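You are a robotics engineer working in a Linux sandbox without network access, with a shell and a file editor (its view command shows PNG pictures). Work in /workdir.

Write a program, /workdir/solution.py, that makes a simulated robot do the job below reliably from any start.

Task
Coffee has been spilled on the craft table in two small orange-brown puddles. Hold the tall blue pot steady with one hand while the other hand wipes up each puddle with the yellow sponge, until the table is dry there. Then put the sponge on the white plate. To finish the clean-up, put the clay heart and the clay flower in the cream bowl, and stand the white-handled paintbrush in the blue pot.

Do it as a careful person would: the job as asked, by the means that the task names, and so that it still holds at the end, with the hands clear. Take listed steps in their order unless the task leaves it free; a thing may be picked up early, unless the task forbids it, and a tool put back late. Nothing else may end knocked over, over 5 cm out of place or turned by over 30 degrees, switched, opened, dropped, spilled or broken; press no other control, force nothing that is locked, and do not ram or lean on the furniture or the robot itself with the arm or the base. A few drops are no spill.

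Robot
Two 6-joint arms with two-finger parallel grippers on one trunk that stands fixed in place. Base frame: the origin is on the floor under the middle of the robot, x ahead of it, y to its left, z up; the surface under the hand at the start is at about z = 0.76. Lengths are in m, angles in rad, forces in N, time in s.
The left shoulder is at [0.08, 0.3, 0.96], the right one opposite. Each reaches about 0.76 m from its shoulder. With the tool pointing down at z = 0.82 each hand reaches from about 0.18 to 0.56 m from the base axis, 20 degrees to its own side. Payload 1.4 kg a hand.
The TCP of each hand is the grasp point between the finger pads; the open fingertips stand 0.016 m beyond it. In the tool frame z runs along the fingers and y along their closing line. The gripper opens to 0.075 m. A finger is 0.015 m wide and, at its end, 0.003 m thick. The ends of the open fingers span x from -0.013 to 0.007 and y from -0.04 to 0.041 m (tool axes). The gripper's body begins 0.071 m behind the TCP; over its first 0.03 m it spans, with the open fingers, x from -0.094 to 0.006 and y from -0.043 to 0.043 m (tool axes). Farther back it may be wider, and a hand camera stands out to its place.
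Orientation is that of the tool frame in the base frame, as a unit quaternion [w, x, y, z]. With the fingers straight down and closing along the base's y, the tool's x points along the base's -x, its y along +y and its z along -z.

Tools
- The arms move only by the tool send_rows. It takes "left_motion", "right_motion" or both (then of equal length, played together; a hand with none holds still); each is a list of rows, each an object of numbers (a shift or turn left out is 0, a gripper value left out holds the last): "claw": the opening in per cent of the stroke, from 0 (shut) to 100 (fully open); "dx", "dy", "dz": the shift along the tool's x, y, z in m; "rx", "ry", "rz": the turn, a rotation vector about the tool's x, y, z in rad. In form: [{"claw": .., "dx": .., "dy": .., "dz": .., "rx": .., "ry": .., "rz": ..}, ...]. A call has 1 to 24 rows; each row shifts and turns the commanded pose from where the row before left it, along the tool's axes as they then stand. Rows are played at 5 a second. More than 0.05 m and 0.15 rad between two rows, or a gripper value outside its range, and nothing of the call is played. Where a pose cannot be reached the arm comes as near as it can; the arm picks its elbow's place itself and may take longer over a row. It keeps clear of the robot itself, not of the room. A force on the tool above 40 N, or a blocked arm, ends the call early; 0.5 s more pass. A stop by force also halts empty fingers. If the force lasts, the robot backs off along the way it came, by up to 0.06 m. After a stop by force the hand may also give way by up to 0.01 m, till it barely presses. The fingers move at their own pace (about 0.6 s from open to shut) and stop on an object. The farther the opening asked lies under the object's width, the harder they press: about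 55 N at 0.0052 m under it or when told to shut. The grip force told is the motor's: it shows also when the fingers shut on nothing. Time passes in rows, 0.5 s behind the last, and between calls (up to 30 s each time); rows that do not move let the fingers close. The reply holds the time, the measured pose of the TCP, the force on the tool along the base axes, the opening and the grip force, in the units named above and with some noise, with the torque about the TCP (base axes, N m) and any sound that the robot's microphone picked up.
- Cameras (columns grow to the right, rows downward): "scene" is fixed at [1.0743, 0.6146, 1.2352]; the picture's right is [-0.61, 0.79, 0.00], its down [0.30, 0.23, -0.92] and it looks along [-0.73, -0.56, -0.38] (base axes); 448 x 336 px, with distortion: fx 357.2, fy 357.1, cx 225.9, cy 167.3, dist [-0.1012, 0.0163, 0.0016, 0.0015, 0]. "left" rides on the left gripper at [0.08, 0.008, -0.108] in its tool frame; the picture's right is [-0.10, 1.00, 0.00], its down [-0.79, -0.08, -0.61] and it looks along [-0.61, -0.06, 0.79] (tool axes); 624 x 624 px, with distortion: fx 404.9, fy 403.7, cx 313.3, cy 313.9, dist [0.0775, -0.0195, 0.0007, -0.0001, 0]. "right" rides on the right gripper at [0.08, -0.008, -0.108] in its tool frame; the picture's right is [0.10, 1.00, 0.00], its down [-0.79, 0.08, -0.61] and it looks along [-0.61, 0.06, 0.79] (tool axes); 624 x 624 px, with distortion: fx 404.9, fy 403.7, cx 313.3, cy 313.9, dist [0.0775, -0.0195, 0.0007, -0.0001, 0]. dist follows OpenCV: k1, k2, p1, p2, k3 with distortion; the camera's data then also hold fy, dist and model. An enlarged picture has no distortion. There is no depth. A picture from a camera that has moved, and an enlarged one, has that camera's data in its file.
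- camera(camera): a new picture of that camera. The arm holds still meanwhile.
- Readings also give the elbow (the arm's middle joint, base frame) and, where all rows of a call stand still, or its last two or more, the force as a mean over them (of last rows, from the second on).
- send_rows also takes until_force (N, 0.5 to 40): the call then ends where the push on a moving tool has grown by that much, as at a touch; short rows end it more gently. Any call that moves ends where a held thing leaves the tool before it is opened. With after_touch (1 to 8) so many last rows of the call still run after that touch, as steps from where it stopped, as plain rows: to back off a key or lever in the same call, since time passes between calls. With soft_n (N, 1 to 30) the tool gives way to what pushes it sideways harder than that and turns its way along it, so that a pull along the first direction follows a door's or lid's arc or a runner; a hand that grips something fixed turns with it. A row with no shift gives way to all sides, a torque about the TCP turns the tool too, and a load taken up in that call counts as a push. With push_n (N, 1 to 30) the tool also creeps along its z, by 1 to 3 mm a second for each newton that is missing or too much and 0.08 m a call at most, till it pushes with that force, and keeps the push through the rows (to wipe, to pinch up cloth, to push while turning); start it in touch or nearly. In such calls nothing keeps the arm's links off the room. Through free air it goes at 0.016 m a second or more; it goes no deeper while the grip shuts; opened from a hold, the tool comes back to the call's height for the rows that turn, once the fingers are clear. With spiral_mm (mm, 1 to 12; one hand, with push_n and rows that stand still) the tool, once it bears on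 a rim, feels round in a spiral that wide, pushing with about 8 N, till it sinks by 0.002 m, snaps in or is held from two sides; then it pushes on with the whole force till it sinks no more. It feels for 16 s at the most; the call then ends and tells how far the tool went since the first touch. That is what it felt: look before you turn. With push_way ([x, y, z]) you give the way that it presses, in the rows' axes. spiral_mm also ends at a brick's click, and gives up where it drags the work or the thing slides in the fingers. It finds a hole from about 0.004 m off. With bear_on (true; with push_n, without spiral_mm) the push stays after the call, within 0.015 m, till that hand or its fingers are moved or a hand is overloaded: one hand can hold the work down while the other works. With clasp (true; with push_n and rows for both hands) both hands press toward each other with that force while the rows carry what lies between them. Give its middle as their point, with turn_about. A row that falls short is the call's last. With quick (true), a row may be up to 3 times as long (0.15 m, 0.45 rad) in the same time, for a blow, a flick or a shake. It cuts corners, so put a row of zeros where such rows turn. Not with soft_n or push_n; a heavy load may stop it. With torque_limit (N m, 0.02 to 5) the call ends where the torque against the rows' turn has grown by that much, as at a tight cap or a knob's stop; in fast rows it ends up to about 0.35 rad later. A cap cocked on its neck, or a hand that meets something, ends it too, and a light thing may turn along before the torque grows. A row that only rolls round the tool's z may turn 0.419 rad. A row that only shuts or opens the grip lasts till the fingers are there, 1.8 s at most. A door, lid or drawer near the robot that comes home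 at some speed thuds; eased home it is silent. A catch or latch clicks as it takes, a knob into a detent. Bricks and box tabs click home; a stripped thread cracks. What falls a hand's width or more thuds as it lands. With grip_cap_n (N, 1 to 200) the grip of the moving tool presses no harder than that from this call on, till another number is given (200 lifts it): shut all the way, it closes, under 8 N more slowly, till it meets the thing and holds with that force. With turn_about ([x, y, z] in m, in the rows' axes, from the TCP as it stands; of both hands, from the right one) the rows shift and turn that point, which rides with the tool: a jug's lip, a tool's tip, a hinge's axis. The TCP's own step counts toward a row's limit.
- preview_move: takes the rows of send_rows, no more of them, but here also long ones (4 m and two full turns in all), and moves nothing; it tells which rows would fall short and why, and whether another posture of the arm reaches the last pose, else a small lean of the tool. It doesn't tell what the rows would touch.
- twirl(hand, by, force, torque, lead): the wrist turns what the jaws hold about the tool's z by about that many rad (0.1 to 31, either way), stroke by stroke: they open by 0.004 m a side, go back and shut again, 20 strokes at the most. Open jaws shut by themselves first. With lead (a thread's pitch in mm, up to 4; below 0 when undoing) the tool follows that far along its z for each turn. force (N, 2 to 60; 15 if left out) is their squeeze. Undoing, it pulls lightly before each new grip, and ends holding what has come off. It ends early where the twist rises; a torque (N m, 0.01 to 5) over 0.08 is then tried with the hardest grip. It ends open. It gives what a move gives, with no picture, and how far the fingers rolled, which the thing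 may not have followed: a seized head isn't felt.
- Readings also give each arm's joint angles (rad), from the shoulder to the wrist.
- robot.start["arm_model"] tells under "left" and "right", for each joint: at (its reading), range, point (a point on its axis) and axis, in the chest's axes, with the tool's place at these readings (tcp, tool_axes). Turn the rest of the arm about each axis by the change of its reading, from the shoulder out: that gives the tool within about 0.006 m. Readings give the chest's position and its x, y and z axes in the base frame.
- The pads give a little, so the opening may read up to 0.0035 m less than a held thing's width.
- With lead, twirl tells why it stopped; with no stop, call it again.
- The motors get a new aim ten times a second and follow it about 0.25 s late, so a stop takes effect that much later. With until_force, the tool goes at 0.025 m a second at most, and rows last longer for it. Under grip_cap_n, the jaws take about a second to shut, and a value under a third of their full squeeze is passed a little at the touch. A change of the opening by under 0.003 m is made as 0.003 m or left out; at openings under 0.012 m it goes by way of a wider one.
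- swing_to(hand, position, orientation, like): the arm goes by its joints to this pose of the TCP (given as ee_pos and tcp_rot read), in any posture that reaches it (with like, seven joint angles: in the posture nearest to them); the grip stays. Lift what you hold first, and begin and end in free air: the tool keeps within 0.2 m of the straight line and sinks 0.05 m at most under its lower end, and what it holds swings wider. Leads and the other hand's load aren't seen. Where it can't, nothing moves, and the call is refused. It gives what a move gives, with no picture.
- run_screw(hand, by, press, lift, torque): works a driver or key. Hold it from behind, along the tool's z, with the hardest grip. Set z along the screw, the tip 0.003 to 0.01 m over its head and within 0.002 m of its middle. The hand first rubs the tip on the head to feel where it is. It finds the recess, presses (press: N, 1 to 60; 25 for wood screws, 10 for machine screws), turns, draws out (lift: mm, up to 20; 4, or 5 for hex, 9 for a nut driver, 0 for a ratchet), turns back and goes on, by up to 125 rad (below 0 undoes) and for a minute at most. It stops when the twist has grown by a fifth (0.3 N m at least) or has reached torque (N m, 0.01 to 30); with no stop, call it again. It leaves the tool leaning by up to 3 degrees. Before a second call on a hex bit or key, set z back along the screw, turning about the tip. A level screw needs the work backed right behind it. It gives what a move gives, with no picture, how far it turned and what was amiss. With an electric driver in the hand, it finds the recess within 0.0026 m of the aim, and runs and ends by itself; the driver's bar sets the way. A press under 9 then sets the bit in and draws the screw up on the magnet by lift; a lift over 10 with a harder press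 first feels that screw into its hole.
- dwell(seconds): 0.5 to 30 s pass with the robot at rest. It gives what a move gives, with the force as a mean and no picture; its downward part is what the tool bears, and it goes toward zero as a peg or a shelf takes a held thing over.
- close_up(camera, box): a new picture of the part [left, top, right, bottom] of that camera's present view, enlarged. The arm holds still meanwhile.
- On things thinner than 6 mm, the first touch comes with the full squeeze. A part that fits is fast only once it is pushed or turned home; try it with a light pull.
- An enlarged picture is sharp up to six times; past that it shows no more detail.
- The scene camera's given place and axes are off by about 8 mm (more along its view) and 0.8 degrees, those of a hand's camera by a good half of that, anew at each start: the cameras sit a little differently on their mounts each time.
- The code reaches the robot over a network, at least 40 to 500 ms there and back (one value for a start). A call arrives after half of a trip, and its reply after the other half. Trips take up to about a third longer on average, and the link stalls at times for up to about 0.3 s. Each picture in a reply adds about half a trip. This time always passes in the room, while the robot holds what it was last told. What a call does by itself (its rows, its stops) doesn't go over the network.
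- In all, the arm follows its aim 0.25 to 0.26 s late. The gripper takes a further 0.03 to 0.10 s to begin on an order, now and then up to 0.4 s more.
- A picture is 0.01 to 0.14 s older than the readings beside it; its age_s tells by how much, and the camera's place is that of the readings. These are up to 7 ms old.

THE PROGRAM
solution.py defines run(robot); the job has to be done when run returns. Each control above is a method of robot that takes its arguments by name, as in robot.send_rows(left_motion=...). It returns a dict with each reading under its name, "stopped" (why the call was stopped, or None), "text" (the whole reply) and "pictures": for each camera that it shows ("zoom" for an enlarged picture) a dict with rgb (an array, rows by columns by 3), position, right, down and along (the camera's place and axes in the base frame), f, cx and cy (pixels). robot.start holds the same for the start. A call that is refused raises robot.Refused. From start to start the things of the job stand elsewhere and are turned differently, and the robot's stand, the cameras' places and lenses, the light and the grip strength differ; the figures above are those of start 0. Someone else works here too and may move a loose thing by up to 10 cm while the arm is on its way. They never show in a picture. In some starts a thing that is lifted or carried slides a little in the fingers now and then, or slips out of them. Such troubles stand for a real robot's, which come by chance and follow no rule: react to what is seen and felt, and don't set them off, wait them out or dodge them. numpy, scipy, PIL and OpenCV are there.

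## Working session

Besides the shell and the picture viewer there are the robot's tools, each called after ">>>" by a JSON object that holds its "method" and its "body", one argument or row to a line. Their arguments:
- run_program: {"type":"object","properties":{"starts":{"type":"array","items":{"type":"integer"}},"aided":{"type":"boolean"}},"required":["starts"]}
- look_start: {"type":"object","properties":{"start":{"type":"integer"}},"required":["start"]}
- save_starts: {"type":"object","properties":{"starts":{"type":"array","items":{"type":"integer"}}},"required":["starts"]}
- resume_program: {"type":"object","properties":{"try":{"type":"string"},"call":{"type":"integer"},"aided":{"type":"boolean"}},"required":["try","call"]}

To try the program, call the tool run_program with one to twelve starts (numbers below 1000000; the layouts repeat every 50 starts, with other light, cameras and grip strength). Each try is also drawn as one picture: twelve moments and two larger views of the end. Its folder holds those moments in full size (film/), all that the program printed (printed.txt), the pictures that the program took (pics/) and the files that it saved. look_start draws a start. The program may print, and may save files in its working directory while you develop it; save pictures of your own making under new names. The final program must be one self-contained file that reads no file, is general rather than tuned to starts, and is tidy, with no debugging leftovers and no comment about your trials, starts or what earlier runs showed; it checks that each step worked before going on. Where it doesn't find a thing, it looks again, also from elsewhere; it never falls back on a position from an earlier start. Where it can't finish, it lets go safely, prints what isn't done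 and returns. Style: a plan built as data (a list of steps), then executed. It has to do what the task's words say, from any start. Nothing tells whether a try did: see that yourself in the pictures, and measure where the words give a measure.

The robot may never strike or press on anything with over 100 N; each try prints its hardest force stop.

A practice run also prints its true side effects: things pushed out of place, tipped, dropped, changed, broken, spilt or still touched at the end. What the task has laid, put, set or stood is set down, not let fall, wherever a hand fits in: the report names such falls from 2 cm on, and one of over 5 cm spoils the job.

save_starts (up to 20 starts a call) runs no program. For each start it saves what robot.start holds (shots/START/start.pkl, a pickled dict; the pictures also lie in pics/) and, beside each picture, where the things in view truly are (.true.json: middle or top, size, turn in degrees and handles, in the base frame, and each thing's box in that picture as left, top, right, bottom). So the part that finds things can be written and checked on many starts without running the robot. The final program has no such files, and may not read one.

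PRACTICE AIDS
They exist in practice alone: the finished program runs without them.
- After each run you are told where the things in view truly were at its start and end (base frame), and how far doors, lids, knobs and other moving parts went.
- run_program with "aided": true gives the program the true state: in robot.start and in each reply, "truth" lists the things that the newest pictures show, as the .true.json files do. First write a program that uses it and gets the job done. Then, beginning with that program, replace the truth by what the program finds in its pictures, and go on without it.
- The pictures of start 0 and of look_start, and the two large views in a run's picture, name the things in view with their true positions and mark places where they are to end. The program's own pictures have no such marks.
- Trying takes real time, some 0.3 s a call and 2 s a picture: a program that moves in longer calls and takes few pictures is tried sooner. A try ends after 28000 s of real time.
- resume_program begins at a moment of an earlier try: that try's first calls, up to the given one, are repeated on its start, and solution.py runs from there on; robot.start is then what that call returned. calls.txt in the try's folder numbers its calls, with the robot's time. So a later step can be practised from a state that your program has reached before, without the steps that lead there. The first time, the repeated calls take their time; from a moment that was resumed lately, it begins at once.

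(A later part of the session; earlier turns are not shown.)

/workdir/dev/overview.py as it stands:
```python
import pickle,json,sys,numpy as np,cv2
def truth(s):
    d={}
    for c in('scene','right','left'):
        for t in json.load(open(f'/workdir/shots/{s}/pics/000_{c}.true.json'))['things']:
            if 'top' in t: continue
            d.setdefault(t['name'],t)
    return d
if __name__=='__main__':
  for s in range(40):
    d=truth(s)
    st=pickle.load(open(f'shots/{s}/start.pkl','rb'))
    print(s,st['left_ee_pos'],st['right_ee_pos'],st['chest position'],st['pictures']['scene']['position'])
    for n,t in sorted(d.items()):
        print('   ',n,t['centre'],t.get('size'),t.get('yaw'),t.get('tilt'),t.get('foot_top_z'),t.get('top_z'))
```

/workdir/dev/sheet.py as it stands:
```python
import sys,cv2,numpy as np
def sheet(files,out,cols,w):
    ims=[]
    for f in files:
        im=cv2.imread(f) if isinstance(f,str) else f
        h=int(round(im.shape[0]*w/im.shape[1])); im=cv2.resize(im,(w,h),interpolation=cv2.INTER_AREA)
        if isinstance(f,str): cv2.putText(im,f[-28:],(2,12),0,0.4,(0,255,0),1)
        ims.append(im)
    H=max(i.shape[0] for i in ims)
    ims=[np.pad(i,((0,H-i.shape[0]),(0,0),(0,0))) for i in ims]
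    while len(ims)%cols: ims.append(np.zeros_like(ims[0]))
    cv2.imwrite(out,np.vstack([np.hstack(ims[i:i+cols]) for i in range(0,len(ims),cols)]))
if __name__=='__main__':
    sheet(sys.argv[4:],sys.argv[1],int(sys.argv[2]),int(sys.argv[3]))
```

>>> {"method": "run_program", "body": {
  "starts": [102,130,131,105,118,113,116,122,134,138,101,108],
  "aided": true
}}

```text
start 102: the program ran to its end; ended at 422 s after 188 calls; force stops 0; side effects: none; picture: runs/021_start102/film.png
truly, at the start (base frame, m): brush pot middle [0.467, -0.101, 0.808], turned -35.0 degrees; sponge middle [0.463, 0.148, 0.776]; side plate middle [0.492, 0.347, 0.77], turned 157.0 degrees; clay heart middle [0.59, -0.225, 0.766], turned 180.0 degrees; cereal bowl middle [0.518, -0.438, 0.794], turned 139.0 degrees; clay flower middle [0.57, -0.067, 0.777], turned -178.0 degrees; flat paintbrush middle [0.358, -0.163, 0.764], turned -86.0 degrees; brush pot top [0.467, -0.101, 0.764], turned -35.0 degrees
truly, at the end (base frame, m): brush pot middle [0.468, -0.099, 0.808], turned -38.0 degrees; sponge middle [0.49, 0.35, 0.782]; side plate middle [0.492, 0.347, 0.77], turned 157.0 degrees; clay heart middle [0.519, -0.439, 0.774], turned 179.0 degrees; cereal bowl middle [0.517, -0.439, 0.794], turned 140.0 degrees; clay flower middle [0.522, -0.438, 0.798], turned -164.0 degrees; flat paintbrush middle [0.477, -0.08, 0.845], turned 58.0 degrees; brush pot top [0.468, -0.099, 0.764], turned -38.0 degrees; right table drawer middle [0.529, -0.34, 0.653], slid to 0.0 (shut 0.0, open 0.33); red paint dish middle [0.55, -0.63, 0.773], turned 180.0 degrees; fine paintbrush middle [0.43, -0.733, 0.764], turned -89.0 degrees
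truly, parts that move: left table drawer slides from 0 (shut) to 330 (open) mm: 0 at the start, 0 to 0 on the way, 0 at the end; silver bottle flip lid turns from 0 (shut) to 150 (open) degrees: -0 at the start, -0 to -0 on the way, -0 at the end; raw sienna bottle flip lid turns from 0 (shut) to 150 (open) degrees: 0 at the start, 0 to 0 on the way, 0 at the end; snow white bottle flip lid turns from 0 (shut) to 150 (open) degrees: -0 at the start, -0 to -0 on the way, -0 at the end; right table drawer slides from 0 (shut) to 330 (open) mm: 0 at the start, 0 to 0 on the way, 0 at the end
All done.
cpu 58 MB 371

start 130: the program ran to its end; ended at 442 s after 209 calls; force stops 0; side effects: none; picture: runs/021_start130/film.png
truly, at the start (base frame, m): brush pot middle [0.536, -0.139, 0.808], turned 83.0 degrees; sponge middle [0.488, 0.092, 0.776]; side plate middle [0.565, 0.341, 0.77], turned -66.0 degrees; clay heart middle [0.625, -0.318, 0.766], turned 76.0 degrees; cereal bowl middle [0.518, -0.472, 0.794], turned 137.0 degrees; clay flower middle [0.631, -0.18, 0.777], turned 180.0 degrees; flat paintbrush middle [0.418, -0.257, 0.764], turned -1.0 degrees; brush pot top [0.536, -0.139, 0.764], turned 83.0 degrees
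truly, at the end (base frame, m): brush pot middle [0.537, -0.136, 0.808], turned 83.0 degrees; sponge middle [0.566, 0.342, 0.782]; side plate middle [0.565, 0.341, 0.77], turned -66.0 degrees; clay heart middle [0.52, -0.477, 0.774], turned 44.0 degrees; cereal bowl middle [0.518, -0.472, 0.794], turned 137.0 degrees; clay flower middle [0.521, -0.474, 0.798], turned 144.0 degrees; flat paintbrush middle [0.547, -0.118, 0.845], turned 59.0 degrees; brush pot top [0.537, -0.136, 0.764], turned 83.0 degrees; right table drawer middle [0.579, -0.39, 0.653], slid to 0.0 (shut 0.0, open 0.33)
truly, parts that move: left table drawer slides from 0 (shut) to 330 (open) mm: 0 at the start, 0 to 0 on the way, 0 at the end; right table drawer slides from 0 (shut) to 330 (open) mm: 0 at the start, 0 to 0 on the way, 0 at the end; silver bottle flip lid turns from 0 (shut) to 150 (open) degrees: -0 at the start, -0 to -0 on the way, -0 at the end; raw sienna bottle flip lid turns from 0 (shut) to 150 (open) degrees: 0 at the start, 0 to 0 on the way, 0 at the end; snow white bottle flip lid turns from 0 (shut) to 150 (open) degrees: -0 at the start, -0 to -0 on the way, -0 at the end
put the clay flower in the bowl: stopped in row 7 (right hand): the held thing left the tool; the commanded pose is now the measured one
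All done.
cpu 73 MB 385

start 131: the program ran to its end; ended at 463 s after 183 calls; force stops 0; side effects: none; picture: runs/021_start131/film.png
truly, at the start (base frame, m): brush pot middle [0.518, -0.048, 0.808], turned -81.0 degrees; sponge middle [0.544, 0.201, 0.776]; side plate middle [0.514, 0.471, 0.77], turned -42.0 degrees; clay heart middle [0.69, -0.175, 0.766], turned 180.0 degrees; cereal bowl middle [0.512, -0.366, 0.794], turned -127.0 degrees; clay flower middle [0.641, -0.057, 0.777], turned 175.0 degrees; flat paintbrush middle [0.546, -0.156, 0.764], turned -171.0 degrees; brush pot top [0.518, -0.048, 0.764], turned -81.0 degrees
truly, at the end (base frame, m): brush pot middle [0.525, -0.044, 0.808], turned -96.0 degrees; sponge middle [0.519, 0.466, 0.782]; side plate middle [0.514, 0.471, 0.77], turned -42.0 degrees; cereal bowl middle [0.512, -0.366, 0.794], turned -128.0 degrees; clay flower middle [0.516, -0.363, 0.798], turned 75.0 degrees; flat paintbrush middle [0.523, -0.024, 0.845], turned 98.0 degrees; brush pot top [0.525, -0.044, 0.764], turned -96.0 degrees
truly, parts that move: left table drawer slides from 0 (shut) to 330 (open) mm: 0 at the start, 0 to 0 on the way, 0 at the end; right table drawer slides from 0 (shut) to 330 (open) mm: 0 at the start, 0 to 0 on the way, 0 at the end; silver bottle flip lid turns from 0 (shut) to 150 (open) degrees: -0 at the start, -0 to -0 on the way, -0 at the end; raw sienna bottle flip lid turns from 0 (shut) to 150 (open) degrees: 0 at the start, 0 to 0 on the way, 0 at the end; snow white bottle flip lid turns from 0 (shut) to 150 (open) degrees: -0 at the start, -0 to -0 on the way, -0 at the end
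All done.
cpu 56 MB 395

start 105: the program ran to its end; ended at 443 s after 199 calls; force stops 0; side effects: none; picture: runs/021_start105/film.png
truly, at the start (base frame, m): brush pot middle [0.468, -0.198, 0.808], turned -176.0 degrees; sponge middle [0.501, 0.108, 0.776]; side plate middle [0.462, 0.295, 0.77], turned -6.0 degrees; clay heart middle [0.64, -0.275, 0.766], turned 180.0 degrees; cereal bowl middle [0.562, -0.506, 0.794], turned -74.0 degrees; clay flower middle [0.601, -0.165, 0.777], turned 85.0 degrees; flat paintbrush middle [0.499, -0.297, 0.764], turned 153.0 degrees; brush pot top [0.468, -0.198, 0.764], turned -176.0 degrees
truly, at the end (base frame, m): brush pot middle [0.473, -0.195, 0.808], turned 179.0 degrees; sponge middle [0.46, 0.296, 0.782]; side plate middle [0.462, 0.295, 0.77], turned -6.0 degrees; cereal bowl middle [0.565, -0.508, 0.794], turned -73.0 degrees; clay flower middle [0.564, -0.505, 0.798], turned -31.0 degrees; flat paintbrush middle [0.456, -0.184, 0.845], turned 151.0 degrees; brush pot top [0.473, -0.195, 0.764], turned 179.0 degrees; right table drawer middle [0.579, -0.39, 0.653], slid to 0.0 (shut 0.0, open 0.33)
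truly, parts that move: left table drawer slides from 0 (shut) to 330 (open) mm: 0 at the start, 0 to 0 on the way, 0 at the end; right table drawer slides from 0 (shut) to 330 (open) mm: 0 at the start, 0 to 0 on the way, 0 at the end; silver bottle flip lid turns from 0 (shut) to 150 (open) degrees: -0 at the start, -0 to -0 on the way, -0 at the end; raw sienna bottle flip lid turns from 0 (shut) to 150 (open) degrees: 0 at the start, 0 to 0 on the way, 0 at the end; snow white bottle flip lid turns from 0 (shut) to 150 (open) degrees: -0 at the start, -0 to -0 on the way, -0 at the end
stand the paintbrush in the pot: the brush is not seen where it was
All done.
cpu 58 MB 420

start 118: the program ran to its end; ended at 469 s after 210 calls; force stops 0; side effects: none; picture: runs/021_start118/film.png
truly, at the start (base frame, m): brush pot middle [0.507, -0.073, 0.808], turned 69.0 degrees; sponge middle [0.492, 0.183, 0.776]; side plate middle [0.544, 0.421, 0.77], turned 11.0 degrees; clay heart middle [0.592, -0.185, 0.766], turned 9.0 degrees; cereal bowl middle [0.588, -0.353, 0.794], turned -75.0 degrees; clay flower middle [0.625, -0.015, 0.777], turned 69.0 degrees; flat paintbrush middle [0.423, -0.267, 0.764], turned 97.0 degrees; brush pot top [0.507, -0.073, 0.764], turned 69.0 degrees
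truly, at the end (base frame, m): brush pot middle [0.508, -0.073, 0.808], turned 70.0 degrees; sponge middle [0.54, 0.423, 0.782]; side plate middle [0.544, 0.421, 0.77], turned 11.0 degrees; cereal bowl middle [0.588, -0.353, 0.794], turned -75.0 degrees; clay flower middle [0.588, -0.357, 0.798], turned 56.0 degrees; flat paintbrush middle [0.528, -0.074, 0.845], turned -1.0 degrees; brush pot top [0.508, -0.073, 0.764], turned 70.0 degrees; red paint dish middle [0.6, -0.58, 0.773], turned 180.0 degrees; fine paintbrush middle [0.48, -0.683, 0.764], turned -89.0 degrees; right table drawer middle [0.579, -0.29, 0.653], slid to 0.0 (shut 0.0, open 0.33)
truly, parts that move: left table drawer slides from 0 (shut) to 330 (open) mm: 0 at the start, 0 to 0 on the way, 0 at the end; right table drawer slides from 0 (shut) to 330 (open) mm: 0 at the start, 0 to 0 on the way, 0 at the end; silver bottle flip lid turns from 0 (shut) to 150 (open) degrees: -0 at the start, -0 to -0 on the way, -0 at the end; raw sienna bottle flip lid turns from 0 (shut) to 150 (open) degrees: 0 at the start, 0 to 0 on the way, 0 at the end
All done.
cpu 64 MB 372

start 113: the program ran to its end; ended at 386 s after 191 calls; force stops 0; side effects: none; picture: runs/021_start113/film.png
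truly, at the start (base frame, m): brush pot middle [0.544, -0.135, 0.808], turned 77.0 degrees; sponge middle [0.549, 0.126, 0.776]; side plate middle [0.478, 0.426, 0.77], turned 5.0 degrees; clay heart middle [0.69, -0.225, 0.766], turned 180.0 degrees; cereal bowl middle [0.515, -0.345, 0.794], turned 80.0 degrees; clay flower middle [0.679, -0.022, 0.777], turned -74.0 degrees; flat paintbrush middle [0.537, -0.218, 0.764], turned 180.0 degrees; brush pot top [0.544, -0.135, 0.764], turned 77.0 degrees
truly, at the end (base frame, m): brush pot middle [0.547, -0.134, 0.808], turned 72.0 degrees; sponge middle [0.477, 0.427, 0.782]; side plate middle [0.478, 0.426, 0.77], turned 5.0 degrees; clay heart middle [0.52, -0.345, 0.774], turned 134.0 degrees; cereal bowl middle [0.515, -0.346, 0.794], turned 80.0 degrees; clay flower middle [0.517, -0.346, 0.798], turned -138.0 degrees; flat paintbrush middle [0.527, -0.119, 0.849], turned 152.0 degrees; brush pot top [0.547, -0.134, 0.764], turned 72.0 degrees
truly, parts that move: left table drawer slides from 0 (shut) to 330 (open) mm: 0 at the start, 0 to 0 on the way, 0 at the end; right table drawer slides from 0 (shut) to 330 (open) mm: 0 at the start, 0 to 0 on the way, 0 at the end; silver bottle flip lid turns from 0 (shut) to 150 (open) degrees: -0 at the start, -0 to -0 on the way, -0 at the end; raw sienna bottle flip lid turns from 0 (shut) to 150 (open) degrees: 0 at the start, 0 to 0 on the way, 0 at the end; stone taupe bottle flip lid turns from 0 (shut) to 150 (open) degrees: -0 at the start, -0 to -0 on the way, -0 at the end
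All done.
cpu 53 MB 385

start 116: the program ran to its end; ended at 437 s after 203 calls; force stops 0; side effects: none; picture: runs/021_start116/film.png
truly, at the start (base frame, m): brush pot middle [0.586, -0.099, 0.808], turned 167.0 degrees; sponge middle [0.545, 0.156, 0.776]; side plate middle [0.614, 0.373, 0.77], turned 64.0 degrees; clay heart middle [0.63, -0.274, 0.766], turned -139.0 degrees; cereal bowl middle [0.63, -0.413, 0.794], turned -78.0 degrees; clay flower middle [0.681, -0.13, 0.777], turned 180.0 degrees; flat paintbrush middle [0.446, -0.202, 0.764], turned -87.0 degrees; brush pot top [0.586, -0.099, 0.764], turned 167.0 degrees
truly, at the end (base frame, m): brush pot middle [0.543, -0.143, 0.808], turned 166.0 degrees; sponge middle [0.612, 0.373, 0.782]; side plate middle [0.614, 0.373, 0.77], turned 64.0 degrees; cereal bowl middle [0.63, -0.413, 0.794], turned -78.0 degrees; clay flower middle [0.633, -0.417, 0.798], turned 117.0 degrees; flat paintbrush middle [0.563, -0.148, 0.845], turned -5.0 degrees; brush pot top [0.543, -0.143, 0.764], turned 166.0 degrees
truly, parts that move: left table drawer slides from 0 (shut) to 330 (open) mm: 0 at the start, 0 to 0 on the way, 0 at the end; right table drawer slides from 0 (shut) to 330 (open) mm: 0 at the start, 0 to 0 on the way, 0 at the end; raw sienna bottle flip lid turns from 0 (shut) to 150 (open) degrees: 0 at the start, 0 to 0 on the way, 0 at the end; silver bottle flip lid turns from 0 (shut) to 150 (open) degrees: -0 at the start, -0 to -0 on the way, -0 at the end; ivory bottle flip lid turns from 0 (shut) to 150 (open) degrees: -0 at the start, -0 to -0 on the way, -0 at the end
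put the clay flower in the bowl: the pot is not seen where it was
All done.
cpu 63 MB 395

start 122: the program ran to its end; ended at 453 s after 206 calls; force stops 0; side effects: none; picture: runs/021_start122/film.png
truly, at the start (base frame, m): brush pot middle [0.55, -0.171, 0.808], turned 103.0 degrees; sponge middle [0.553, 0.081, 0.776]; side plate middle [0.497, 0.314, 0.77], turned 82.0 degrees; clay heart middle [0.69, -0.275, 0.766], turned 180.0 degrees; cereal bowl middle [0.621, -0.415, 0.794], turned 16.0 degrees; clay flower middle [0.678, -0.139, 0.777], turned -139.0 degrees; flat paintbrush middle [0.475, -0.289, 0.764], turned -97.0 degrees; brush pot top [0.55, -0.171, 0.764], turned 103.0 degrees
truly, at the end (base frame, m): brush pot middle [0.549, -0.167, 0.808], turned 104.0 degrees; sponge middle [0.502, 0.314, 0.782]; side plate middle [0.497, 0.314, 0.77], turned 82.0 degrees; cereal bowl middle [0.621, -0.415, 0.794], turned 16.0 degrees; clay flower middle [0.621, -0.416, 0.798], turned -132.0 degrees; flat paintbrush middle [0.559, -0.149, 0.845], turned 56.0 degrees; brush pot top [0.549, -0.167, 0.764], turned 104.0 degrees
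truly, parts that move: left table drawer slides from 0 (shut) to 330 (open) mm: 0 at the start, 0 to 0 on the way, 0 at the end; right table drawer slides from 0 (shut) to 330 (open) mm: 0 at the start, 0 to 0 on the way, 0 at the end; silver bottle flip lid turns from 0 (shut) to 150 (open) degrees: -0 at the start, -0 to -0 on the way, -0 at the end; raw sienna bottle flip lid turns from 0 (shut) to 150 (open) degrees: 0 at the start, 0 to 0 on the way, 0 at the end; ivory bottle flip lid turns from 0 (shut) to 150 (open) degrees: -0 at the start, -0 to -0 on the way, -0 at the end
All done.
cpu 58 MB 371

start 134: the program ran to its end; ended at 389 s after 192 calls; force stops 0; side effects: none; picture: runs/021_start134/film.png
truly, at the start (base frame, m): brush pot middle [0.427, -0.148, 0.808], turned -106.0 degrees; sponge middle [0.455, 0.157, 0.776]; side plate middle [0.469, 0.408, 0.77], turned 23.0 degrees; clay heart middle [0.59, -0.225, 0.766], turned 180.0 degrees; cereal bowl middle [0.446, -0.283, 0.794], turned 89.0 degrees; clay flower middle [0.55, -0.123, 0.777], turned -7.0 degrees; flat paintbrush middle [0.337, -0.198, 0.764], turned 88.0 degrees; brush pot top [0.427, -0.148, 0.764], turned -106.0 degrees
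truly, at the end (base frame, m): brush pot middle [0.428, -0.149, 0.808], turned -108.0 degrees; sponge middle [0.47, 0.407, 0.782]; side plate middle [0.469, 0.408, 0.77], turned 23.0 degrees; clay heart middle [0.45, -0.279, 0.774], turned -165.0 degrees; cereal bowl middle [0.447, -0.283, 0.794], turned 89.0 degrees; clay flower middle [0.447, -0.287, 0.798], turned 45.0 degrees; flat paintbrush middle [0.449, -0.15, 0.845], turned -5.0 degrees; brush pot top [0.428, -0.149, 0.764], turned -108.0 degrees; right table drawer middle [0.529, -0.34, 0.653], slid to 0.0 (shut 0.0, open 0.33); red paint dish middle [0.55, -0.63, 0.773], turned 180.0 degrees; fine paintbrush middle [0.43, -0.733, 0.764], turned -89.0 degrees
truly, parts that move: left table drawer slides from 0 (shut) to 330 (open) mm: 0 at the start, 0 to 0 on the way, 0 at the end; right table drawer slides from 0 (shut) to 330 (open) mm: 0 at the start, 0 to 0 on the way, 0 at the end; raw sienna bottle flip lid turns from 0 (shut) to 150 (open) degrees: 0 at the start, 0 to 0 on the way, 0 at the end; silver bottle flip lid turns from 0 (shut) to 150 (open) degrees: -0 at the start, -0 to -0 on the way, -0 at the end; snow white bottle flip lid turns from 0 (shut) to 150 (open) degrees: -0 at the start, -0 to -0 on the way, -0 at the end
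All done.
cpu 57 MB 398

start 138: the program ran to its end; ended at 662 s after 315 calls; force stops 0; side effects: none; picture: runs/021_start138/film.png
truly, at the start (base frame, m): brush pot middle [0.563, -0.092, 0.808], turned 180.0 degrees; sponge middle [0.534, 0.138, 0.776]; side plate middle [0.554, 0.414, 0.77], turned -147.0 degrees; clay heart middle [0.69, -0.225, 0.766], turned 180.0 degrees; cereal bowl middle [0.595, -0.422, 0.794], turned 102.0 degrees; clay flower middle [0.658, -0.133, 0.777], turned -13.0 degrees; flat paintbrush middle [0.603, -0.299, 0.764], turned 1.0 degrees; brush pot top [0.563, -0.092, 0.764], turned 180.0 degrees
truly, at the end (base frame, m): brush pot middle [0.565, -0.089, 0.808], turned 177.0 degrees; sponge middle [0.552, 0.413, 0.782]; side plate middle [0.554, 0.414, 0.77], turned -147.0 degrees; clay heart middle [0.596, -0.421, 0.774], turned -120.0 degrees; cereal bowl middle [0.595, -0.422, 0.794], turned 101.0 degrees; clay flower middle [0.596, -0.424, 0.793], turned -75.0 degrees; flat paintbrush middle [0.577, -0.072, 0.845], turned 57.0 degrees; brush pot top [0.565, -0.089, 0.764], turned 177.0 degrees
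truly, parts that move: left table drawer slides from 0 (shut) to 330 (open) mm: 0 at the start, 0 to 0 on the way, 0 at the end; right table drawer slides from 0 (shut) to 330 (open) mm: 0 at the start, 0 to 0 on the way, 0 at the end; raw sienna bottle flip lid turns from 0 (shut) to 150 (open) degrees: 0 at the start, 0 to 0 on the way, 0 at the end; silver bottle flip lid turns from 0 (shut) to 150 (open) degrees: -0 at the start, -0 to -0 on the way, -0 at the end; snow white bottle flip lid turns from 0 (shut) to 150 (open) degrees: -0 at the start, -0 to -0 on the way, -0 at the end
put the clay flower in the bowl: the flower is not seen where it was
put the clay flower in the bowl: stopped in row 16 (right hand): the held thing left the tool; the commanded pose is now the measured one
put the clay flower in the bowl: stopped in row 4 (right hand): the held thing left the tool; the commanded pose is now the measured one
put the clay flower in the bowl: the flower is not seen in its place
put the clay flower in the bowl: the flower is nowhere to be seen
stand the paintbrush in the pot: the brush is not seen where it was
Not done: put the clay flower in the bowl
cpu 94 MB 390

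start 101: the program ran to its end; ended at 580 s after 273 calls; force stops 0; side effects: none; picture: runs/021_start101/film.png
truly, at the start (base frame, m): brush pot middle [0.469, -0.256, 0.808], turned -110.0 degrees; sponge middle [0.498, 0.09, 0.776]; side plate middle [0.544, 0.375, 0.77], turned -92.0 degrees; clay heart middle [0.64, -0.275, 0.766], turned 180.0 degrees; cereal bowl middle [0.467, -0.471, 0.794], turned 133.0 degrees; clay flower middle [0.613, -0.138, 0.777], turned -165.0 degrees; flat paintbrush middle [0.417, -0.33, 0.764], turned 179.0 degrees; brush pot top [0.469, -0.256, 0.764], turned -110.0 degrees
truly, at the end (base frame, m): brush pot middle [0.471, -0.257, 0.808], turned -107.0 degrees; sponge middle [0.548, 0.376, 0.782]; side plate middle [0.544, 0.375, 0.77], turned -92.0 degrees; clay heart middle [0.469, -0.472, 0.774], turned 97.0 degrees; cereal bowl middle [0.467, -0.471, 0.794], turned 133.0 degrees; clay flower middle [0.469, -0.476, 0.798], turned 132.0 degrees; flat paintbrush middle [0.458, -0.239, 0.845], turned 117.0 degrees; brush pot top [0.471, -0.257, 0.764], turned -107.0 degrees; right table drawer middle [0.579, -0.39, 0.653], slid to 0.0 (shut 0.0, open 0.33)
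truly, parts that move: left table drawer slides from 0 (shut) to 330 (open) mm: 0 at the start, 0 to 0 on the way, 0 at the end; right table drawer slides from 0 (shut) to 330 (open) mm: 0 at the start, 0 to 0 on the way, 0 at the end; raw sienna bottle flip lid turns from 0 (shut) to 150 (open) degrees: 0 at the start, 0 to 0 on the way, 0 at the end; silver bottle flip lid turns from 0 (shut) to 150 (open) degrees: -0 at the start, -0 to -0 on the way, -0 at the end; stone taupe bottle flip lid turns from 0 (shut) to 150 (open) degrees: -0 at the start, -0 to -0 on the way, -0 at the end; snow white bottle flip lid turns from 0 (shut) to 150 (open) degrees: -0 at the start, -0 to -0 on the way, -0 at the end
put the clay heart in the bowl: the fingers did not get round the heart
put the clay heart in the bowl: the fingers did not get round the heart
put the clay heart in the bowl: the fingers did not get round the heart
put the clay heart in the bowl: the fingers did not get round the heart
All done.
cpu 76 MB 380

start 108: the program ran to its end; ended at 445 s after 196 calls; force stops 0; side effects: none; picture: runs/021_start108/film.png
truly, at the start (base frame, m): brush pot middle [0.52, -0.106, 0.808], turned -37.0 degrees; sponge middle [0.548, 0.14, 0.776]; side plate middle [0.581, 0.423, 0.77], turned -53.0 degrees; clay heart middle [0.683, -0.211, 0.766], turned -38.0 degrees; cereal bowl middle [0.561, -0.377, 0.794], turned 166.0 degrees; clay flower middle [0.665, -0.065, 0.777], turned -114.0 degrees; flat paintbrush middle [0.472, -0.222, 0.764], turned 27.0 degrees; brush pot top [0.52, -0.106, 0.764], turned -37.0 degrees
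truly, at the end (base frame, m): brush pot middle [0.523, -0.106, 0.808], turned -39.0 degrees; sponge middle [0.579, 0.423, 0.782]; side plate middle [0.581, 0.423, 0.77], turned -53.0 degrees; cereal bowl middle [0.561, -0.375, 0.794], turned 165.0 degrees; clay flower middle [0.562, -0.375, 0.798], turned 178.0 degrees; flat paintbrush middle [0.523, -0.085, 0.845], turned 90.0 degrees; brush pot top [0.523, -0.106, 0.764], turned -39.0 degrees
truly, parts that move: left table drawer slides from 0 (shut) to 330 (open) mm: 0 at the start, 0 to 0 on the way, 0 at the end; right table drawer slides from 0 (shut) to 330 (open) mm: 0 at the start, 0 to 0 on the way, 0 at the end; snow white bottle flip lid turns from 0 (shut) to 150 (open) degrees: -0 at the start, -0 to -0 on the way, -0 at the end; silver bottle flip lid turns from 0 (shut) to 150 (open) degrees: -0 at the start, -0 to -0 on the way, -0 at the end; raw sienna bottle flip lid turns from 0 (shut) to 150 (open) degrees: 0 at the start, 0 to 0 on the way, 0 at the end
stand the paintbrush in the pot: the brush is not seen where it was
All done.
cpu 58 MB 388
```

```bash
cd /workdir; sed -n '/STEP put the clay flower/,/STEP stand/p' runs/021_start138/trace.txt | cut -c1-170; echo ======; sed -n '/STEP put the clay heart/,/STEP put the clay flower/p' runs/021_start101/trace.txt | cut -c1-170; echo =====;  sed -n '/STEP put the clay flower/,/STEP stand/p' runs/021_start130/trace.txt | cut -c1-170 | head -14
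```

```text
[130] STEP put the clay flower in the bowl
[131] grasp flower right w57 tilt35 c2.5 [0.01  0.012]
[135]    see flower(0.655,-0.131,-13) s0.71 v0.97
[136]    TRUTH moved flower [ 0.658 -0.133  0.777] [ 0.582 -0.181  0.777] -21.0 0
[138]    see flower(0.647,-0.132,-24) s0.06 v0.95
[138]    see flower(0.724,-0.186,-1) s0.53 v0.76
put the clay flower in the bowl: the flower is not seen where it was
[141]    see pot(0.567,-0.086,0) s1.08 v1.00
[143]    see flower(0.582,-0.182,-20) s0.84 v0.98
[145]    see brush(0.601,-0.300,0) s0.89 v1.00
[146] grasp flower right w52 tilt25 c2.1 [ 0.016 -0.011]
[149]    see flower(0.581,-0.179,-21) s0.77 v0.97
[152]    see flower(0.582,-0.182,-21) s0.72 v0.97
[155]    held w52.9 F40.2
[156]    inhand flower [3. 0. 1.] tilt 1 2 w 0.0529 at [ 0.553 -0.161  0.846]
[157]    inhand flower [-35. -12. 126.] tilt 7 6 w 0.0255 at [ 0.634 -0.279  0.782]
put the clay flower in the bowl: stopped in row 16 (right hand): the held thing left the tool; the commanded pose is now the measured one
[160]    see flower(0.637,-0.280,-108) s0.80 v0.85
[161] grasp flower right w51 tilt30 c2.1 [-0.008  0.018]
[164]    see flower(0.636,-0.277,-107) s0.76 v0.95
[167]    see flower(0.637,-0.276,-108) s0.62 v0.96
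[172]    held w53.6 F39.3
[173]    inhand flower [ 1.  2. -5.] tilt 7 1 w 0.0536 at [ 0.597 -0.277  0.855]
[174]    inhand flower [61. 26. 93.] tilt 153 1 w 0.0141 at [ 0.59  -0.254  0.775]
put the clay flower in the bowl: stopped in row 4 (right hand): the held thing left the tool; the commanded pose is now the measured one
[177]    see flower(0.587,-0.248,91) s0.57 v1.00
[178] grasp flower right w57 tilt25 c2.3 [0.019 0.019]
[181]    see flower(0.590,-0.253,87) s0.45 v1.00
[181]    see flower(0.591,-0.260,16) s0.52 v1.00
[184]    see flower(0.585,-0.249,89) s0.39 v0.98
[184]    see flower(0.592,-0.264,16) s0.46 v0.96
[187]    held w53.3 F38.4
[188]    inhand flower [-2. -5.  7.] tilt 155 1 w 0.0533 at [ 0.567 -0.236  0.848]
[189]    inhand flower [ 0. -3.  4.] tilt 161 10 w 0.0533 at [ 0.571 -0.404  0.934]
[191]    see bowl(0.596,-0.422,0) s0.96 v0.56
[193]    see bowl(0.596,-0.422,0) s0.76 v0.53
[195]    see bowl(0.596,-0.422,0) s0.61 v0.55
[196]      slide miss [0.3 0.1 0.9]
[197]      slide miss [-0.2  0.5 -1.7]
[198]      slide miss [1.1 0.  3.2]
[200]      slide miss [-0.2  0.4  1.4]
[201]    TRUTH moved flower [ 0.603 -0.422  0.799] [ 0.596 -0.424  0.793] -75.0 137
[204]    see flower(0.609,-0.422,-46) s0.36 v0.99
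[206]    see flower(0.604,-0.422,-42) s0.42 v0.99
[208]    see flower(0.607,-0.422,-46) s0.37 v0.99
[210]    see flower(0.604,-0.422,-42) s0.41 v0.99
put the clay flower in the bowl: the flower is not seen in its place
[212]    see bowl(0.595,-0.423,0) s0.87 v1.00
[214]    see flower(0.604,-0.419,-41) s0.40 v1.00
[216]    see flower(0.607,-0.422,-46) s0.36 v0.99
[218]    see flower(0.604,-0.422,-42) s0.41 v0.99
[220]    see flower(0.607,-0.422,-46) s0.35 v0.99
[222]    see flower(0.736,-0.214,-17) s0.35 v1.00
[224]    see flower(0.794,-0.403,-99) s0.37 v1.00
[226]    see flower(0.758,-0.399,149) s0.41 v0.98
[228]    see flower(0.731,-0.160,139) s0.48 v0.88
[230]    see flower(0.785,-0.368,-5) s0.37 v1.00
[232]    see flower(0.481,-0.609,-107) s0.21 v1.00
[234]    see flower(0.759,-0.617,-164) s0.49 v0.85
[236]    see flower(0.776,-0.624,-130) s0.41 v1.00
[238]    see flower(0.769,-0.715,-72) s0.40 v0.99
[240]    see flower(0.757,-0.379,77) s0.38 v1.00
[242]    see flower(0.752,-0.305,-82) s0.46 v0.89
[244]    see flower(0.964,-0.387,39) s0.39 v0.99
[246]    see flower(0.756,0.122,100) s0.35 v0.98
[248]    see flower(0.763,0.407,144) s0.36 v0.98
[250]    see flower(0.455,0.443,36) s0.27 v0.93
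put the clay flower in the bowl: the flower is nowhere to be seen
[250] STEP put down what is held
[250] STEP stand the paintbrush in the pot
======
[97] STEP put the clay heart in the bowl
[98] grasp heart right w51 tilt30 c2.2 [ 0.011 -0.   ]
[101]    see heart(0.636,-0.272,-179) s0.93 v1.00
[104]    see heart(0.635,-0.274,-178) s0.87 v1.00
[109]    TRUTH moved heart [ 0.64  -0.275  0.766] [ 0.637 -0.295  0.766] -140.0 0
put the clay heart in the bowl: the fingers did not get round the heart
[113]    see pot(0.472,-0.258,0) s1.09 v1.00
[115]    see flower(0.611,-0.135,-164) s0.84 v1.00
[117]    see heart(0.636,-0.294,-140) s0.95 v1.00
[119]    see brush(0.412,-0.331,179) s1.02 v1.00
[120] grasp heart right w54 tilt30 c2.7 [ 0.014 -0.003]
[122]    see heart(0.633,-0.295,-139) s0.88 v1.00
[125]    see heart(0.632,-0.297,-138) s0.81 v1.00
[130]    TRUTH moved heart [ 0.637 -0.296  0.766] [ 0.638 -0.281  0.766] -158.0 0
put the clay heart in the bowl: the fingers did not get round the heart
[134]    see pot(0.470,-0.252,0) s1.09 v1.00
[136]    see bowl(0.465,-0.471,0) s0.97 v1.00
[138]    see flower(0.612,-0.137,-164) s0.80 v1.00
[140]    see heart(0.636,-0.277,-164) s0.96 v1.00
[142]    see brush(0.414,-0.329,179) s1.02 v1.00
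[143] grasp heart right w51 tilt45 c2.4 [ 0.008 -0.002]
[145]    see heart(0.633,-0.273,-162) s0.90 v1.00
[148]    see heart(0.630,-0.272,-161) s0.84 v0.98
[151]    TRUTH moved heart [ 0.637 -0.276  0.766] [ 0.637 -0.29   0.766] -139.0 0
put the clay heart in the bowl: the fingers did not get round the heart
[155]    see pot(0.474,-0.256,0) s1.08 v1.00
[157]    see flower(0.611,-0.136,-164) s0.84 v1.00
[159]    see heart(0.636,-0.288,-139) s0.95 v1.00
[161]    see brush(0.412,-0.332,180) s1.01 v1.00
[162] grasp heart right w54 tilt30 c2.7 [ 0.014 -0.003]
[164]    see heart(0.633,-0.289,-139) s0.90 v1.00
[167]    see heart(0.632,-0.291,-139) s0.84 v1.00
[172]    TRUTH moved heart [ 0.637 -0.29   0.766] [ 0.641 -0.273  0.766] -174.0 1
put the clay heart in the bowl: the fingers did not get round the heart
[176]    see pot(0.472,-0.251,0) s1.09 v1.00
[178]    see bowl(0.466,-0.472,0) s0.96 v1.00
[180]    see flower(0.612,-0.137,-164) s0.80 v1.00
[182]    see heart(0.640,-0.274,-176) s0.96 v1.00
[184]    see brush(0.413,-0.329,179) s1.01 v1.00
[185] grasp heart right w53 tilt25 c3.1 [-0.     0.001]
[187]    see heart(0.636,-0.272,-174) s0.94 v1.00
[190]    see heart(0.636,-0.272,-174) s0.89 v1.00
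[193]    held w48.9 F20.3
[194]    inhand heart [-6. -1.  2.] tilt 1 0 w 0.0485 at [ 0.615 -0.278  0.845]
[195]    inhand heart [-4. -4.  5.] tilt 3 4 w 0.0485 at [ 0.49  -0.443  0.884]
[197]    see bowl(0.467,-0.473,0) s0.90 v0.59
[199]    see bowl(0.470,-0.471,0) s0.78 v0.59
[201]    see bowl(0.468,-0.472,0) s1.02 v0.30
[202]      slide miss [0.9 0.2 0.5]
[203]      slide miss [ 0.6 -0.5  5.2]
[205]      slide miss [ 0.9  1.2 -1.8]
[206]      slide miss [-0.1  0.3 -1.5]
[207]    TRUTH moved heart [ 0.465 -0.478  0.778] [ 0.469 -0.472  0.774] 97.0 0
[210]    see heart(0.466,-0.472,97) s0.72 v1.00
[210] STEP put the clay flower in the bowl
=====
[124] STEP put the clay flower in the bowl
[126] REARRANGE flower
[130]    see flower(0.639,-0.173,-164) s0.45 v0.47
[130]    see flower(0.695,-0.069,134) s0.39 v1.00
[133]    TRUTH moved flower [ 0.631 -0.18   0.777] [ 0.626 -0.222  0.777] 179.0 0
[134]    TRUTH moved flower [ 0.626 -0.222  0.777] [ 0.62  -0.233  0.777] 180.0 0
[137]    see flower(0.621,-0.233,-179) s0.77 v1.00
[138] grasp flower right w57 tilt25 c2.3 [0.019 0.019]
[141]    see flower(0.620,-0.232,-179) s0.69 v1.00
[145]    see flower(0.620,-0.233,-179) s0.64 v0.97
[147]    held w58.7 F43.4
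[148]    inhand flower [ 7.  0. 39.] tilt 0 1 w 0.0 at [ 0.614 -0.232  0.777]
put the clay flower in the bowl: stopped in row 7 (right hand): the held thing left the tool; the commanded pose is now the measured one
[151]    see flower(0.614,-0.232,-180) s0.80 v1.00
```

```bash
cd /workdir && for f in runs/01[4-9]*/trace.txt runs/02*/trace.txt; do awk -v f=$f '/grasp flower/{g=$5" "$6" "$8" "$9" "$10} /held w/{if(g){h=$3" "$4; n=1}} /inhand flower/{if(n){print substr(f,6,13),g,h,$0; n=0; g=""}} /STEP/{g="";n=0}' $f; done | sed 's/inhand flower//; s/ at .*//' | sort -k2,2 | cut -c1-120
```

```text
014_start63/t w48 tilt45 [ 0.001 -0.04 w45.1 F50.1 [151]     [ 3. -4.  1.] tilt 2 2 w 0.0451
021_start113/ w48 tilt45 [ 0.001 -0.04 w45.0 F50.4 [141]     [ 2. -5.  1.] tilt 2 2 w 0.045
014_start50/t w51 tilt30 [-0.008 0.016]  w53.1 F41.7 [135]     [-1.  3.  0.] tilt 1 1 w 0.0531
014_start68/t w51 tilt30 [-0.013 0.029]  w53.1 F49.4 [149]     [-5. -2.  4.] tilt 2 1 w 0.0531
015_start10/t w51 tilt30 [-0.011 0.027]  w53.0 F43.5 [142]     [-2. -1.  2.] tilt 2 2 w 0.053
015_start11/t w51 tilt25 [-0.011 0.026]  w53.1 F41.5 [138]     [-4. -0.  2.] tilt 1 1 w 0.0531
015_start12/t w51 tilt40 [-0.008 0.017]  w53.1 F44.1 [141]     [ 4. -0. -1.] tilt 2 1 w 0.0531
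015_start57/t w51 tilt40 [-0.013 0.03 ] w53.2 F42.8 [139]     [-2. -2.  4.] tilt 2 2 w 0.0532
015_start9/tr w51 tilt25 [-0.011 0.026]  w53.0 F40.3 [253]     [-2. -3.  3.] tilt 1 1 w 0.053
019_start20/t w51 tilt25 [-0.008 0.016]  w53.2 F42.2 [136]     [ 1. -1.  1.] tilt 1 1 w 0.0532
019_start21/t w51 tilt40 [-0.008 0.015]  w52.7 F40.6 [151]     [ 4.  1. -1.] tilt 3 2 w 0.0527
019_start23/t w51 tilt30 [-0.011 0.027]  w53.0 F50.0 [140]     [-5.  1.  3.] tilt 1 2 w 0.053
019_start27/t w51 tilt25 [-0.011 0.026]  w52.9 F41.1 [132]     [1. 1. 4.] tilt 2 1 w 0.0529
019_start37/t w51 tilt40 [-0.008 0.015]  w53.0 F40.6 [136]     [-1.  2. -0.] tilt 1 1 w 0.053
019_start57/t w51 tilt40 [-0.013 0.03 ] w53.2 F42.1 [133]     [-0. -3.  3.] tilt 2 2 w 0.0532
020_start107/ w51 tilt30 [-0.008 0.019]  w44.1 F40.0 [151]     [ 7.  8. -3.] tilt 1 1 w 0.0441
020_start107/ w51 tilt40 [-0.012 0.029]  w53.1 F44.1 [136]     [-1. -2.  5.] tilt 2 2 w 0.0531
020_start24/t w51 tilt45 [-0.008 0.015]  w53.0 F41.4 [154]     [ 2.  2. -1.] tilt 2 1 w 0.053
020_start56/t w51 tilt25 [-0.012 0.028]  w53.3 F40.9 [149]     [ 2. -0.  4.] tilt 1 1 w 0.0533
020_start59/t w51 tilt25 [-0.012 0.028]  w53.2 F38.7 [141]     [-2. -4.  2.] tilt 1 1 w 0.0532
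021_start118/ w51 tilt25 [-0.012 0.028]  w53.2 F49.5 [161]     [ 5. -2.  4.] tilt 2 1 w 0.0532
021_start122/ w51 tilt45 [-0.008 0.016]  w52.4 F42.4 [155]     [ 4. -2. -1.] tilt 2 2 w 0.0524
021_start138/ w51 tilt30 [-0.008 0.018]  w53.6 F39.3 [173]     [ 1.  2. -5.] tilt 7 1 w 0.0536
014_start54/t w52 tilt30 [ 0.026 -0.015] w53.3 F40.0 [201]     [-0.  4.  1.] tilt 2 2 w 0.0533
015_start54/t w52 tilt30 [ 0.026 -0.015] w53.3 F40.1 [137]     [-1.  4.  3.] tilt 2 1 w 0.0533
015_start58/t w52 tilt40 [ 0.027 -0.015] w53.4 F41.3 [148]     [0. 2. 3.] tilt 2 2 w 0.0534
019_start19/t w52 tilt35 [ 0.027 -0.015] w53.3 F42.6 [135]     [-3.  2.  2.] tilt 2 2 w 0.0533
019_start29/t w52 tilt40 [ 0.015 -0.011] w53.2 F39.9 [116]     [ 2. -1.  1.] tilt 2 1 w 0.0532
020_start32/t w52 tilt30 [ 0.016 -0.011] w51.9 F49.8 [141]     [ 0.  1. -1.] tilt 1 1 w 0.0519
020_start51/t w52 tilt20 [ 0.025 -0.014] w53.6 F39.7 [137]     [-2. -1.  1.] tilt 1 1 w 0.0536
020_start76/t w52 tilt20 [ 0.025 -0.014] w53.2 F42.6 [131]     [-2.  2.  4.] tilt 1 1 w 0.0532
020_start79/t w52 tilt40 [ 0.015 -0.011] w53.4 F40.2 [130]     [ 4. -0.  1.] tilt 1 1 w 0.0534
021_start101/ w52 tilt20 [ 0.025 -0.014] w53.3 F40.0 [222]     [-4. -2.  2.] tilt 0 1 w 0.0533
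021_start105/ w52 tilt35 [ 0.015 -0.011] w53.4 F41.9 [140]     [-1.  0.  3.] tilt 1 1 w 0.0534
021_start108/ w52 tilt40 [ 0.027 -0.015] w53.4 F41.0 [140]     [-2.  2.  3.] tilt 2 2 w 0.0534
021_start130/ w52 tilt15 [ 0.025 -0.014] w53.6 F45.3 [163]     [ 0. -1.  3.] tilt 1 1 w 0.0536
021_start134/ w52 tilt35 [ 0.016 -0.011] w52.3 F41.6 [139]     [ 3.  1. -0.] tilt 2 1 w 0.0523
021_start138/ w52 tilt25 [ 0.016 -0.011] w52.9 F40.2 [156]     [3. 0. 1.] tilt 1 2 w 0.0529
015_start14/t w53 tilt30 [ 0.027 -0.014] w53.3 F41.4 [139]     [3. 3. 2.] tilt 2 1 w 0.0533
020_start35/t w53 tilt45 [ 0.015 -0.011] w53.0 F40.0 [133]     [2. 0. 1.] tilt 2 2 w 0.053
014_start66/t w57 tilt35 [0.02 0.019]  w58.7 F41.5 [256]     [-5. -2.  5.] tilt 2 2 w 0.0587
014_start78/t w57 tilt25 [0.019 0.018]  w58.8 F41.4 [161]     [18.  3. 52.] tilt 0 1 w 0.0024
014_start80/t w57 tilt25 [0.019 0.019]  w58.9 F43.0 [177]     [-0.  1.  3.] tilt 2 1 w 0.0589
014_start88/t w57 tilt40 [0.01 0.012]  w58.8 F40.6 [193]     [-0. -0.  0.] tilt 3 3 w 0.0588
015_start15/t w57 tilt40 [0.01 0.012]  w58.6 F49.9 [136]     [1. 1. 4.] tilt 2 2 w 0.0586
015_start66/t w57 tilt35 [0.02 0.02]  w58.9 F41.1 [162]     [-4.  1.  4.] tilt 2 2 w 0.0589
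015_start78/t w57 tilt25 [0.019 0.019]  w58.8 F42.1 [183]     [1. 1. 2.] tilt 2 2 w 0.0588
019_start17/t w57 tilt25 [0.019 0.019]  w59.0 F41.0 [139]     [1. 2. 3.] tilt 2 1 w 0.059
019_start25/t w57 tilt40 [0.02 0.019]  w59.0 F41.5 [143]     [1. 2. 5.] tilt 2 2 w 0.059
019_start33/t w57 tilt45 [0.02 0.019]  w58.7 F41.5 [149]     [-2.  1.  4.] tilt 2 2 w 0.0587
019_start39/t w57 tilt30 [0.01 0.012]  w58.7 F41.4 [142]     [ 1. -0.  2.] tilt 1 1 w 0.0587
020_start36/t w57 tilt30 [0.019 0.019]  w59.0 F40.7 [173]     [-5.  2.  3.] tilt 2 1 w 0.059
020_start36/t w57 tilt35 [0.02 0.02]  w58.7 F44.3 [158]     [13.  1. 40.] tilt 0 1 w 0.0
020_start53/t w57 tilt40 [0.02 0.02]  w58.8 F50.0 [169]     [21. -3. 37.] tilt 72 1 w 0.06
020_start53/t w57 tilt40 [0.02 0.02]  w58.8 F50.2 [154]     [19. -1. 49.] tilt 0 1 w 0.0
020_start56/t w57 tilt30 [0.02 0.02]  w58.8 F39.9 [132]     [64. 26. 52.] tilt 0 1 w 0.0
020_start89/t w57 tilt30 [0.01 0.012]  w58.7 F40.9 [150]     [ 0.  0. -0.] tilt 1 1 w 0.0587
021_start102/ w57 tilt15 [0.018 0.018]  w58.9 F40.7 [138]     [-5.  3.  2.] tilt 1 1 w 0.0589
021_start116/ w57 tilt35 [0.02 0.019]  w58.8 F41.1 [155]     [-4.  1.  3.] tilt 1 1 w 0.0588
021_start118/ w57 tilt45 [0.02 0.02]  w58.6 F50.2 [133]     [-5. -2.  4.] tilt 2 2 w 0.0586
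021_start130/ w57 tilt25 [0.019 0.019]  w58.7 F43.4 [148]     [ 7.  0. 39.] tilt 0 1 w 0.0
021_start138/ w57 tilt25 [0.019 0.019]  w53.3 F38.4 [188]     [-2. -5.  7.] tilt 155 1 w 0.0533
014_start52/t w65 tilt30 [-0.004 -0.015]  w65.0 F41.4 [146]     [-3.  1.  3.] tilt 1 1 w 0.065
014_start78/t w65 tilt30 [-0.004 -0.015]  w64.9 F42.5 [176]     [1. 2. 3.] tilt 1 1 w 0.0649
015_start81/t w65 tilt45 [-0.003 -0.015]  w64.0 F43.7 [164]     [-1.  4.  4.] tilt 2 2 w 0.064
021_start131/ w65 tilt45 [-0.003 -0.015]  w64.1 F43.7 [135]     [-0.  4.  3.] tilt 1 1 w 0.0641
```

```bash
cd /workdir && cat dev/lib.py dev/show.py; sed -n '/STEP put the clay flower/,/STEP stand/p' runs/020_start53/trace.txt | cut -c1-140 | head -50; python dev/show.py runs/021_start138 500 177 181 184 204 206 214
```

```text
import glob,sys,pickle,json,time,os
sys.path.insert(0,'/workdir/dev')
_src=''.join(open(f).read() for f in sorted(glob.glob('/workdir/parts/p*.py')))
open(f'/tmp/all_parts.py','w').write(_src)
exec(compile(_src,'/tmp/all_parts.py','exec'))
np.set_printoptions(precision=4,suppress=True,linewidth=190)
from overview import truth
from sheet import sheet
def load_views(run):
    views,M,tips=pickle.load(open(run+'/m.pkl','rb')); mod={h:ArmModel(h,v) for h,v in pickle.load(open(run+'/cal.pkl','rb')).items()}
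    for v in views: v.pose=mod[v.hand].pose(v.joints)@mod[v.hand].mount()
    return views,mod
def load_run(run):
    d=pickle.load(open(run+'/log.pkl','rb')); V=[]
    for n,x in d['views']:
        v=View.__new__(View); v.__dict__={k:(cv2.imdecode(y,-1) if k in('rgb','free') else y) for k,y in x.items()}; v.n=n; V.append(v)
    d['views']=V; d['by']={v.n:v for v in V}; d['survey']=[v for v in V if v.n==0]; return d
# show.py RUN W n n n ... (call numbers; none = all looks) -> /tmp/a.png
from lib import *
def tile(ims,W,out='/tmp/a.png'):
    ims=[cv2.resize(i,(W,W),interpolation=cv2.INTER_AREA) for i in ims]; c=min(len(ims),1900//W); ims+=[ims[0]*0]*(-len(ims)%c)
    cv2.imwrite(out,np.vstack([np.hstack(ims[k:k+c]) for k in range(0,len(ims),c)]))
def marked(v,t=''):
    im=v.rgb[...,::-1].copy(); cv2.drawContours(im,cv2.findContours(v.free,cv2.RETR_LIST,1)[0],-1,(255,0,255),1); cv2.putText(im,f'{t}{v.n}',(5,35),0,1.2,(0,255,0),3); return im
if __name__=='__main__':
    d=load_run('runs/'+sys.argv[1]); N=list(map(int,sys.argv[3:]))
    tile([marked(v) for v in d['views'] if (v.n in N if N else v.n)],int(sys.argv[2]))
[125] STEP put the clay flower in the bowl
[126] grasp flower right w51 tilt40 c2.3 [ 0.017 -0.011]
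[130]    see flower(0.553,-0.021,90) s0.67 v0.96
[133]    see flower(0.552,-0.020,91) s0.54 v1.00
[133]    see flower(0.549,-0.019,155) s0.52 v1.00
[136]    TRUTH moved flower [ 0.558 -0.022  0.777] [ 0.548 -0.038  0.777] 113.0 0
put the clay flower in the bowl: the fingers did not get round the flower
[140]    see pot(0.564,-0.126,0) s1.06 v1.00
[142]    see flower(0.545,-0.038,115) s0.78 v1.00
[144]    see brush(0.405,-0.186,-156) s1.00 v1.00
[145] grasp flower right w57 tilt40 c1.3 [0.02 0.02]
[148]    see flower(0.547,-0.041,116) s0.68 v0.96
[151]    see flower(0.548,-0.040,118) s0.58 v0.92
[153]    held w58.8 F50.2
[154]    inhand flower [19. -1. 49.] tilt 0 1 w 0.0 at [ 0.54  -0.042  0.777]
put the clay flower in the bowl: stopped in row 9 (right hand): the held thing left the tool; the commanded pose is now the measured one
[157]    see flower(0.537,-0.043,117) s0.81 v0.99
[158] grasp flower right w57 tilt40 c1.3 [0.02 0.02]
[162]    see flower(0.538,-0.043,117) s0.70 v0.96
[165]    see flower(0.539,-0.044,119) s0.65 v0.86
[168]    held w58.8 F50.0
[169]    inhand flower [21. -3. 37.] tilt 72 1 w 0.06 at [ 0.507 -0.036  0.806]
put the clay flower in the bowl: the flower did not come up
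[170]    inhand flower [ 19. -30.  80.] tilt 149 1 w 0.0 at [ 0.524 -0.072  0.777]
put the clay flower in the bowl: stopped in row 1 (right hand): the held thing left the tool; the commanded pose is now the measured one
[173]    see flower(0.523,-0.077,-44) s0.68 v0.88
[174] REARRANGE flower
[178]    see flower(0.534,-0.069,-47) s0.60 v0.68
[178]    see flower(0.542,-0.062,-59) s0.61 v0.82
[182]    TRUTH moved flower [ 0.524 -0.072  0.777] [ 0.464 -0.114  0.777] 45.0 148
[183]    TRUTH moved flower [ 0.464 -0.114  0.777] [ 0.45  -0.125  0.779] 67.0 145
[184]    TRUTH moved flower [ 0.45  -0.125  0.779] [ 0.444 -0.128  0.781] 78.0 138
[185]    TRUTH moved flower [ 0.444 -0.128  0.781] [ 0.46  -0.117  0.774] 61.0 153
[187]    see flower(0.464,-0.127,153) s0.62 v0.93
[189] grasp flower right w53 tilt30 c1.3 [ 0.027 -0.014]
[193]    see flower(0.467,-0.126,140) s0.44 v0.98
[193]    see flower(0.475,-0.134,107) s0.51 v0.96
[196]    see flower(0.474,-0.128,144) s0.19 v0.94
[196]    see flower(0.607,-0.079,19) s0.52 v0.70
put the clay flower in the bowl: the flower is not seen where it was
[199]    see pot(0.565,-0.133,0) s1.07 v1.00
[201]    see flower(0.461,-0.127,152) s0.61 v1.00
[203]    see brush(0.405,-0.187,-165) s0.95 v1.00
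[204] grasp flower right w52 tilt30 c1.2 [ 0.026 -0.015]
[207]    see flower(0.469,-0.126,138) s0.47 v0.98
[207]    see flower(0.476,-0.134,106) s0.54 v0.96
[210]    see flower(0.473,-0.135,137) s0.27 v0.94
[210]    see flower(0.497,-0.142,153) s0.34 v0.84
put the clay flower in the bowl: the fingers did not get round the flower
[219]    see pot(0.566,-0.133,0) s1.08 v1.00Traceback (most recent call last):
  File "/workdir/dev/show.py", line 9, in <module>
    d=load_run('runs/'+sys.argv[1]); N=list(map(int,sys.argv[3:]))
  File "/workdir/dev/lib.py", line 14, in load_run
    d=pickle.load(open(run+'/log.pkl','rb')); V=[]
                  ~~~~^^^^^^^^^^^^^^^^^^^^^
FileNotFoundError: [Errno 2] No such file or directory: 'runs/runs/021_start138/log.pkl'
```

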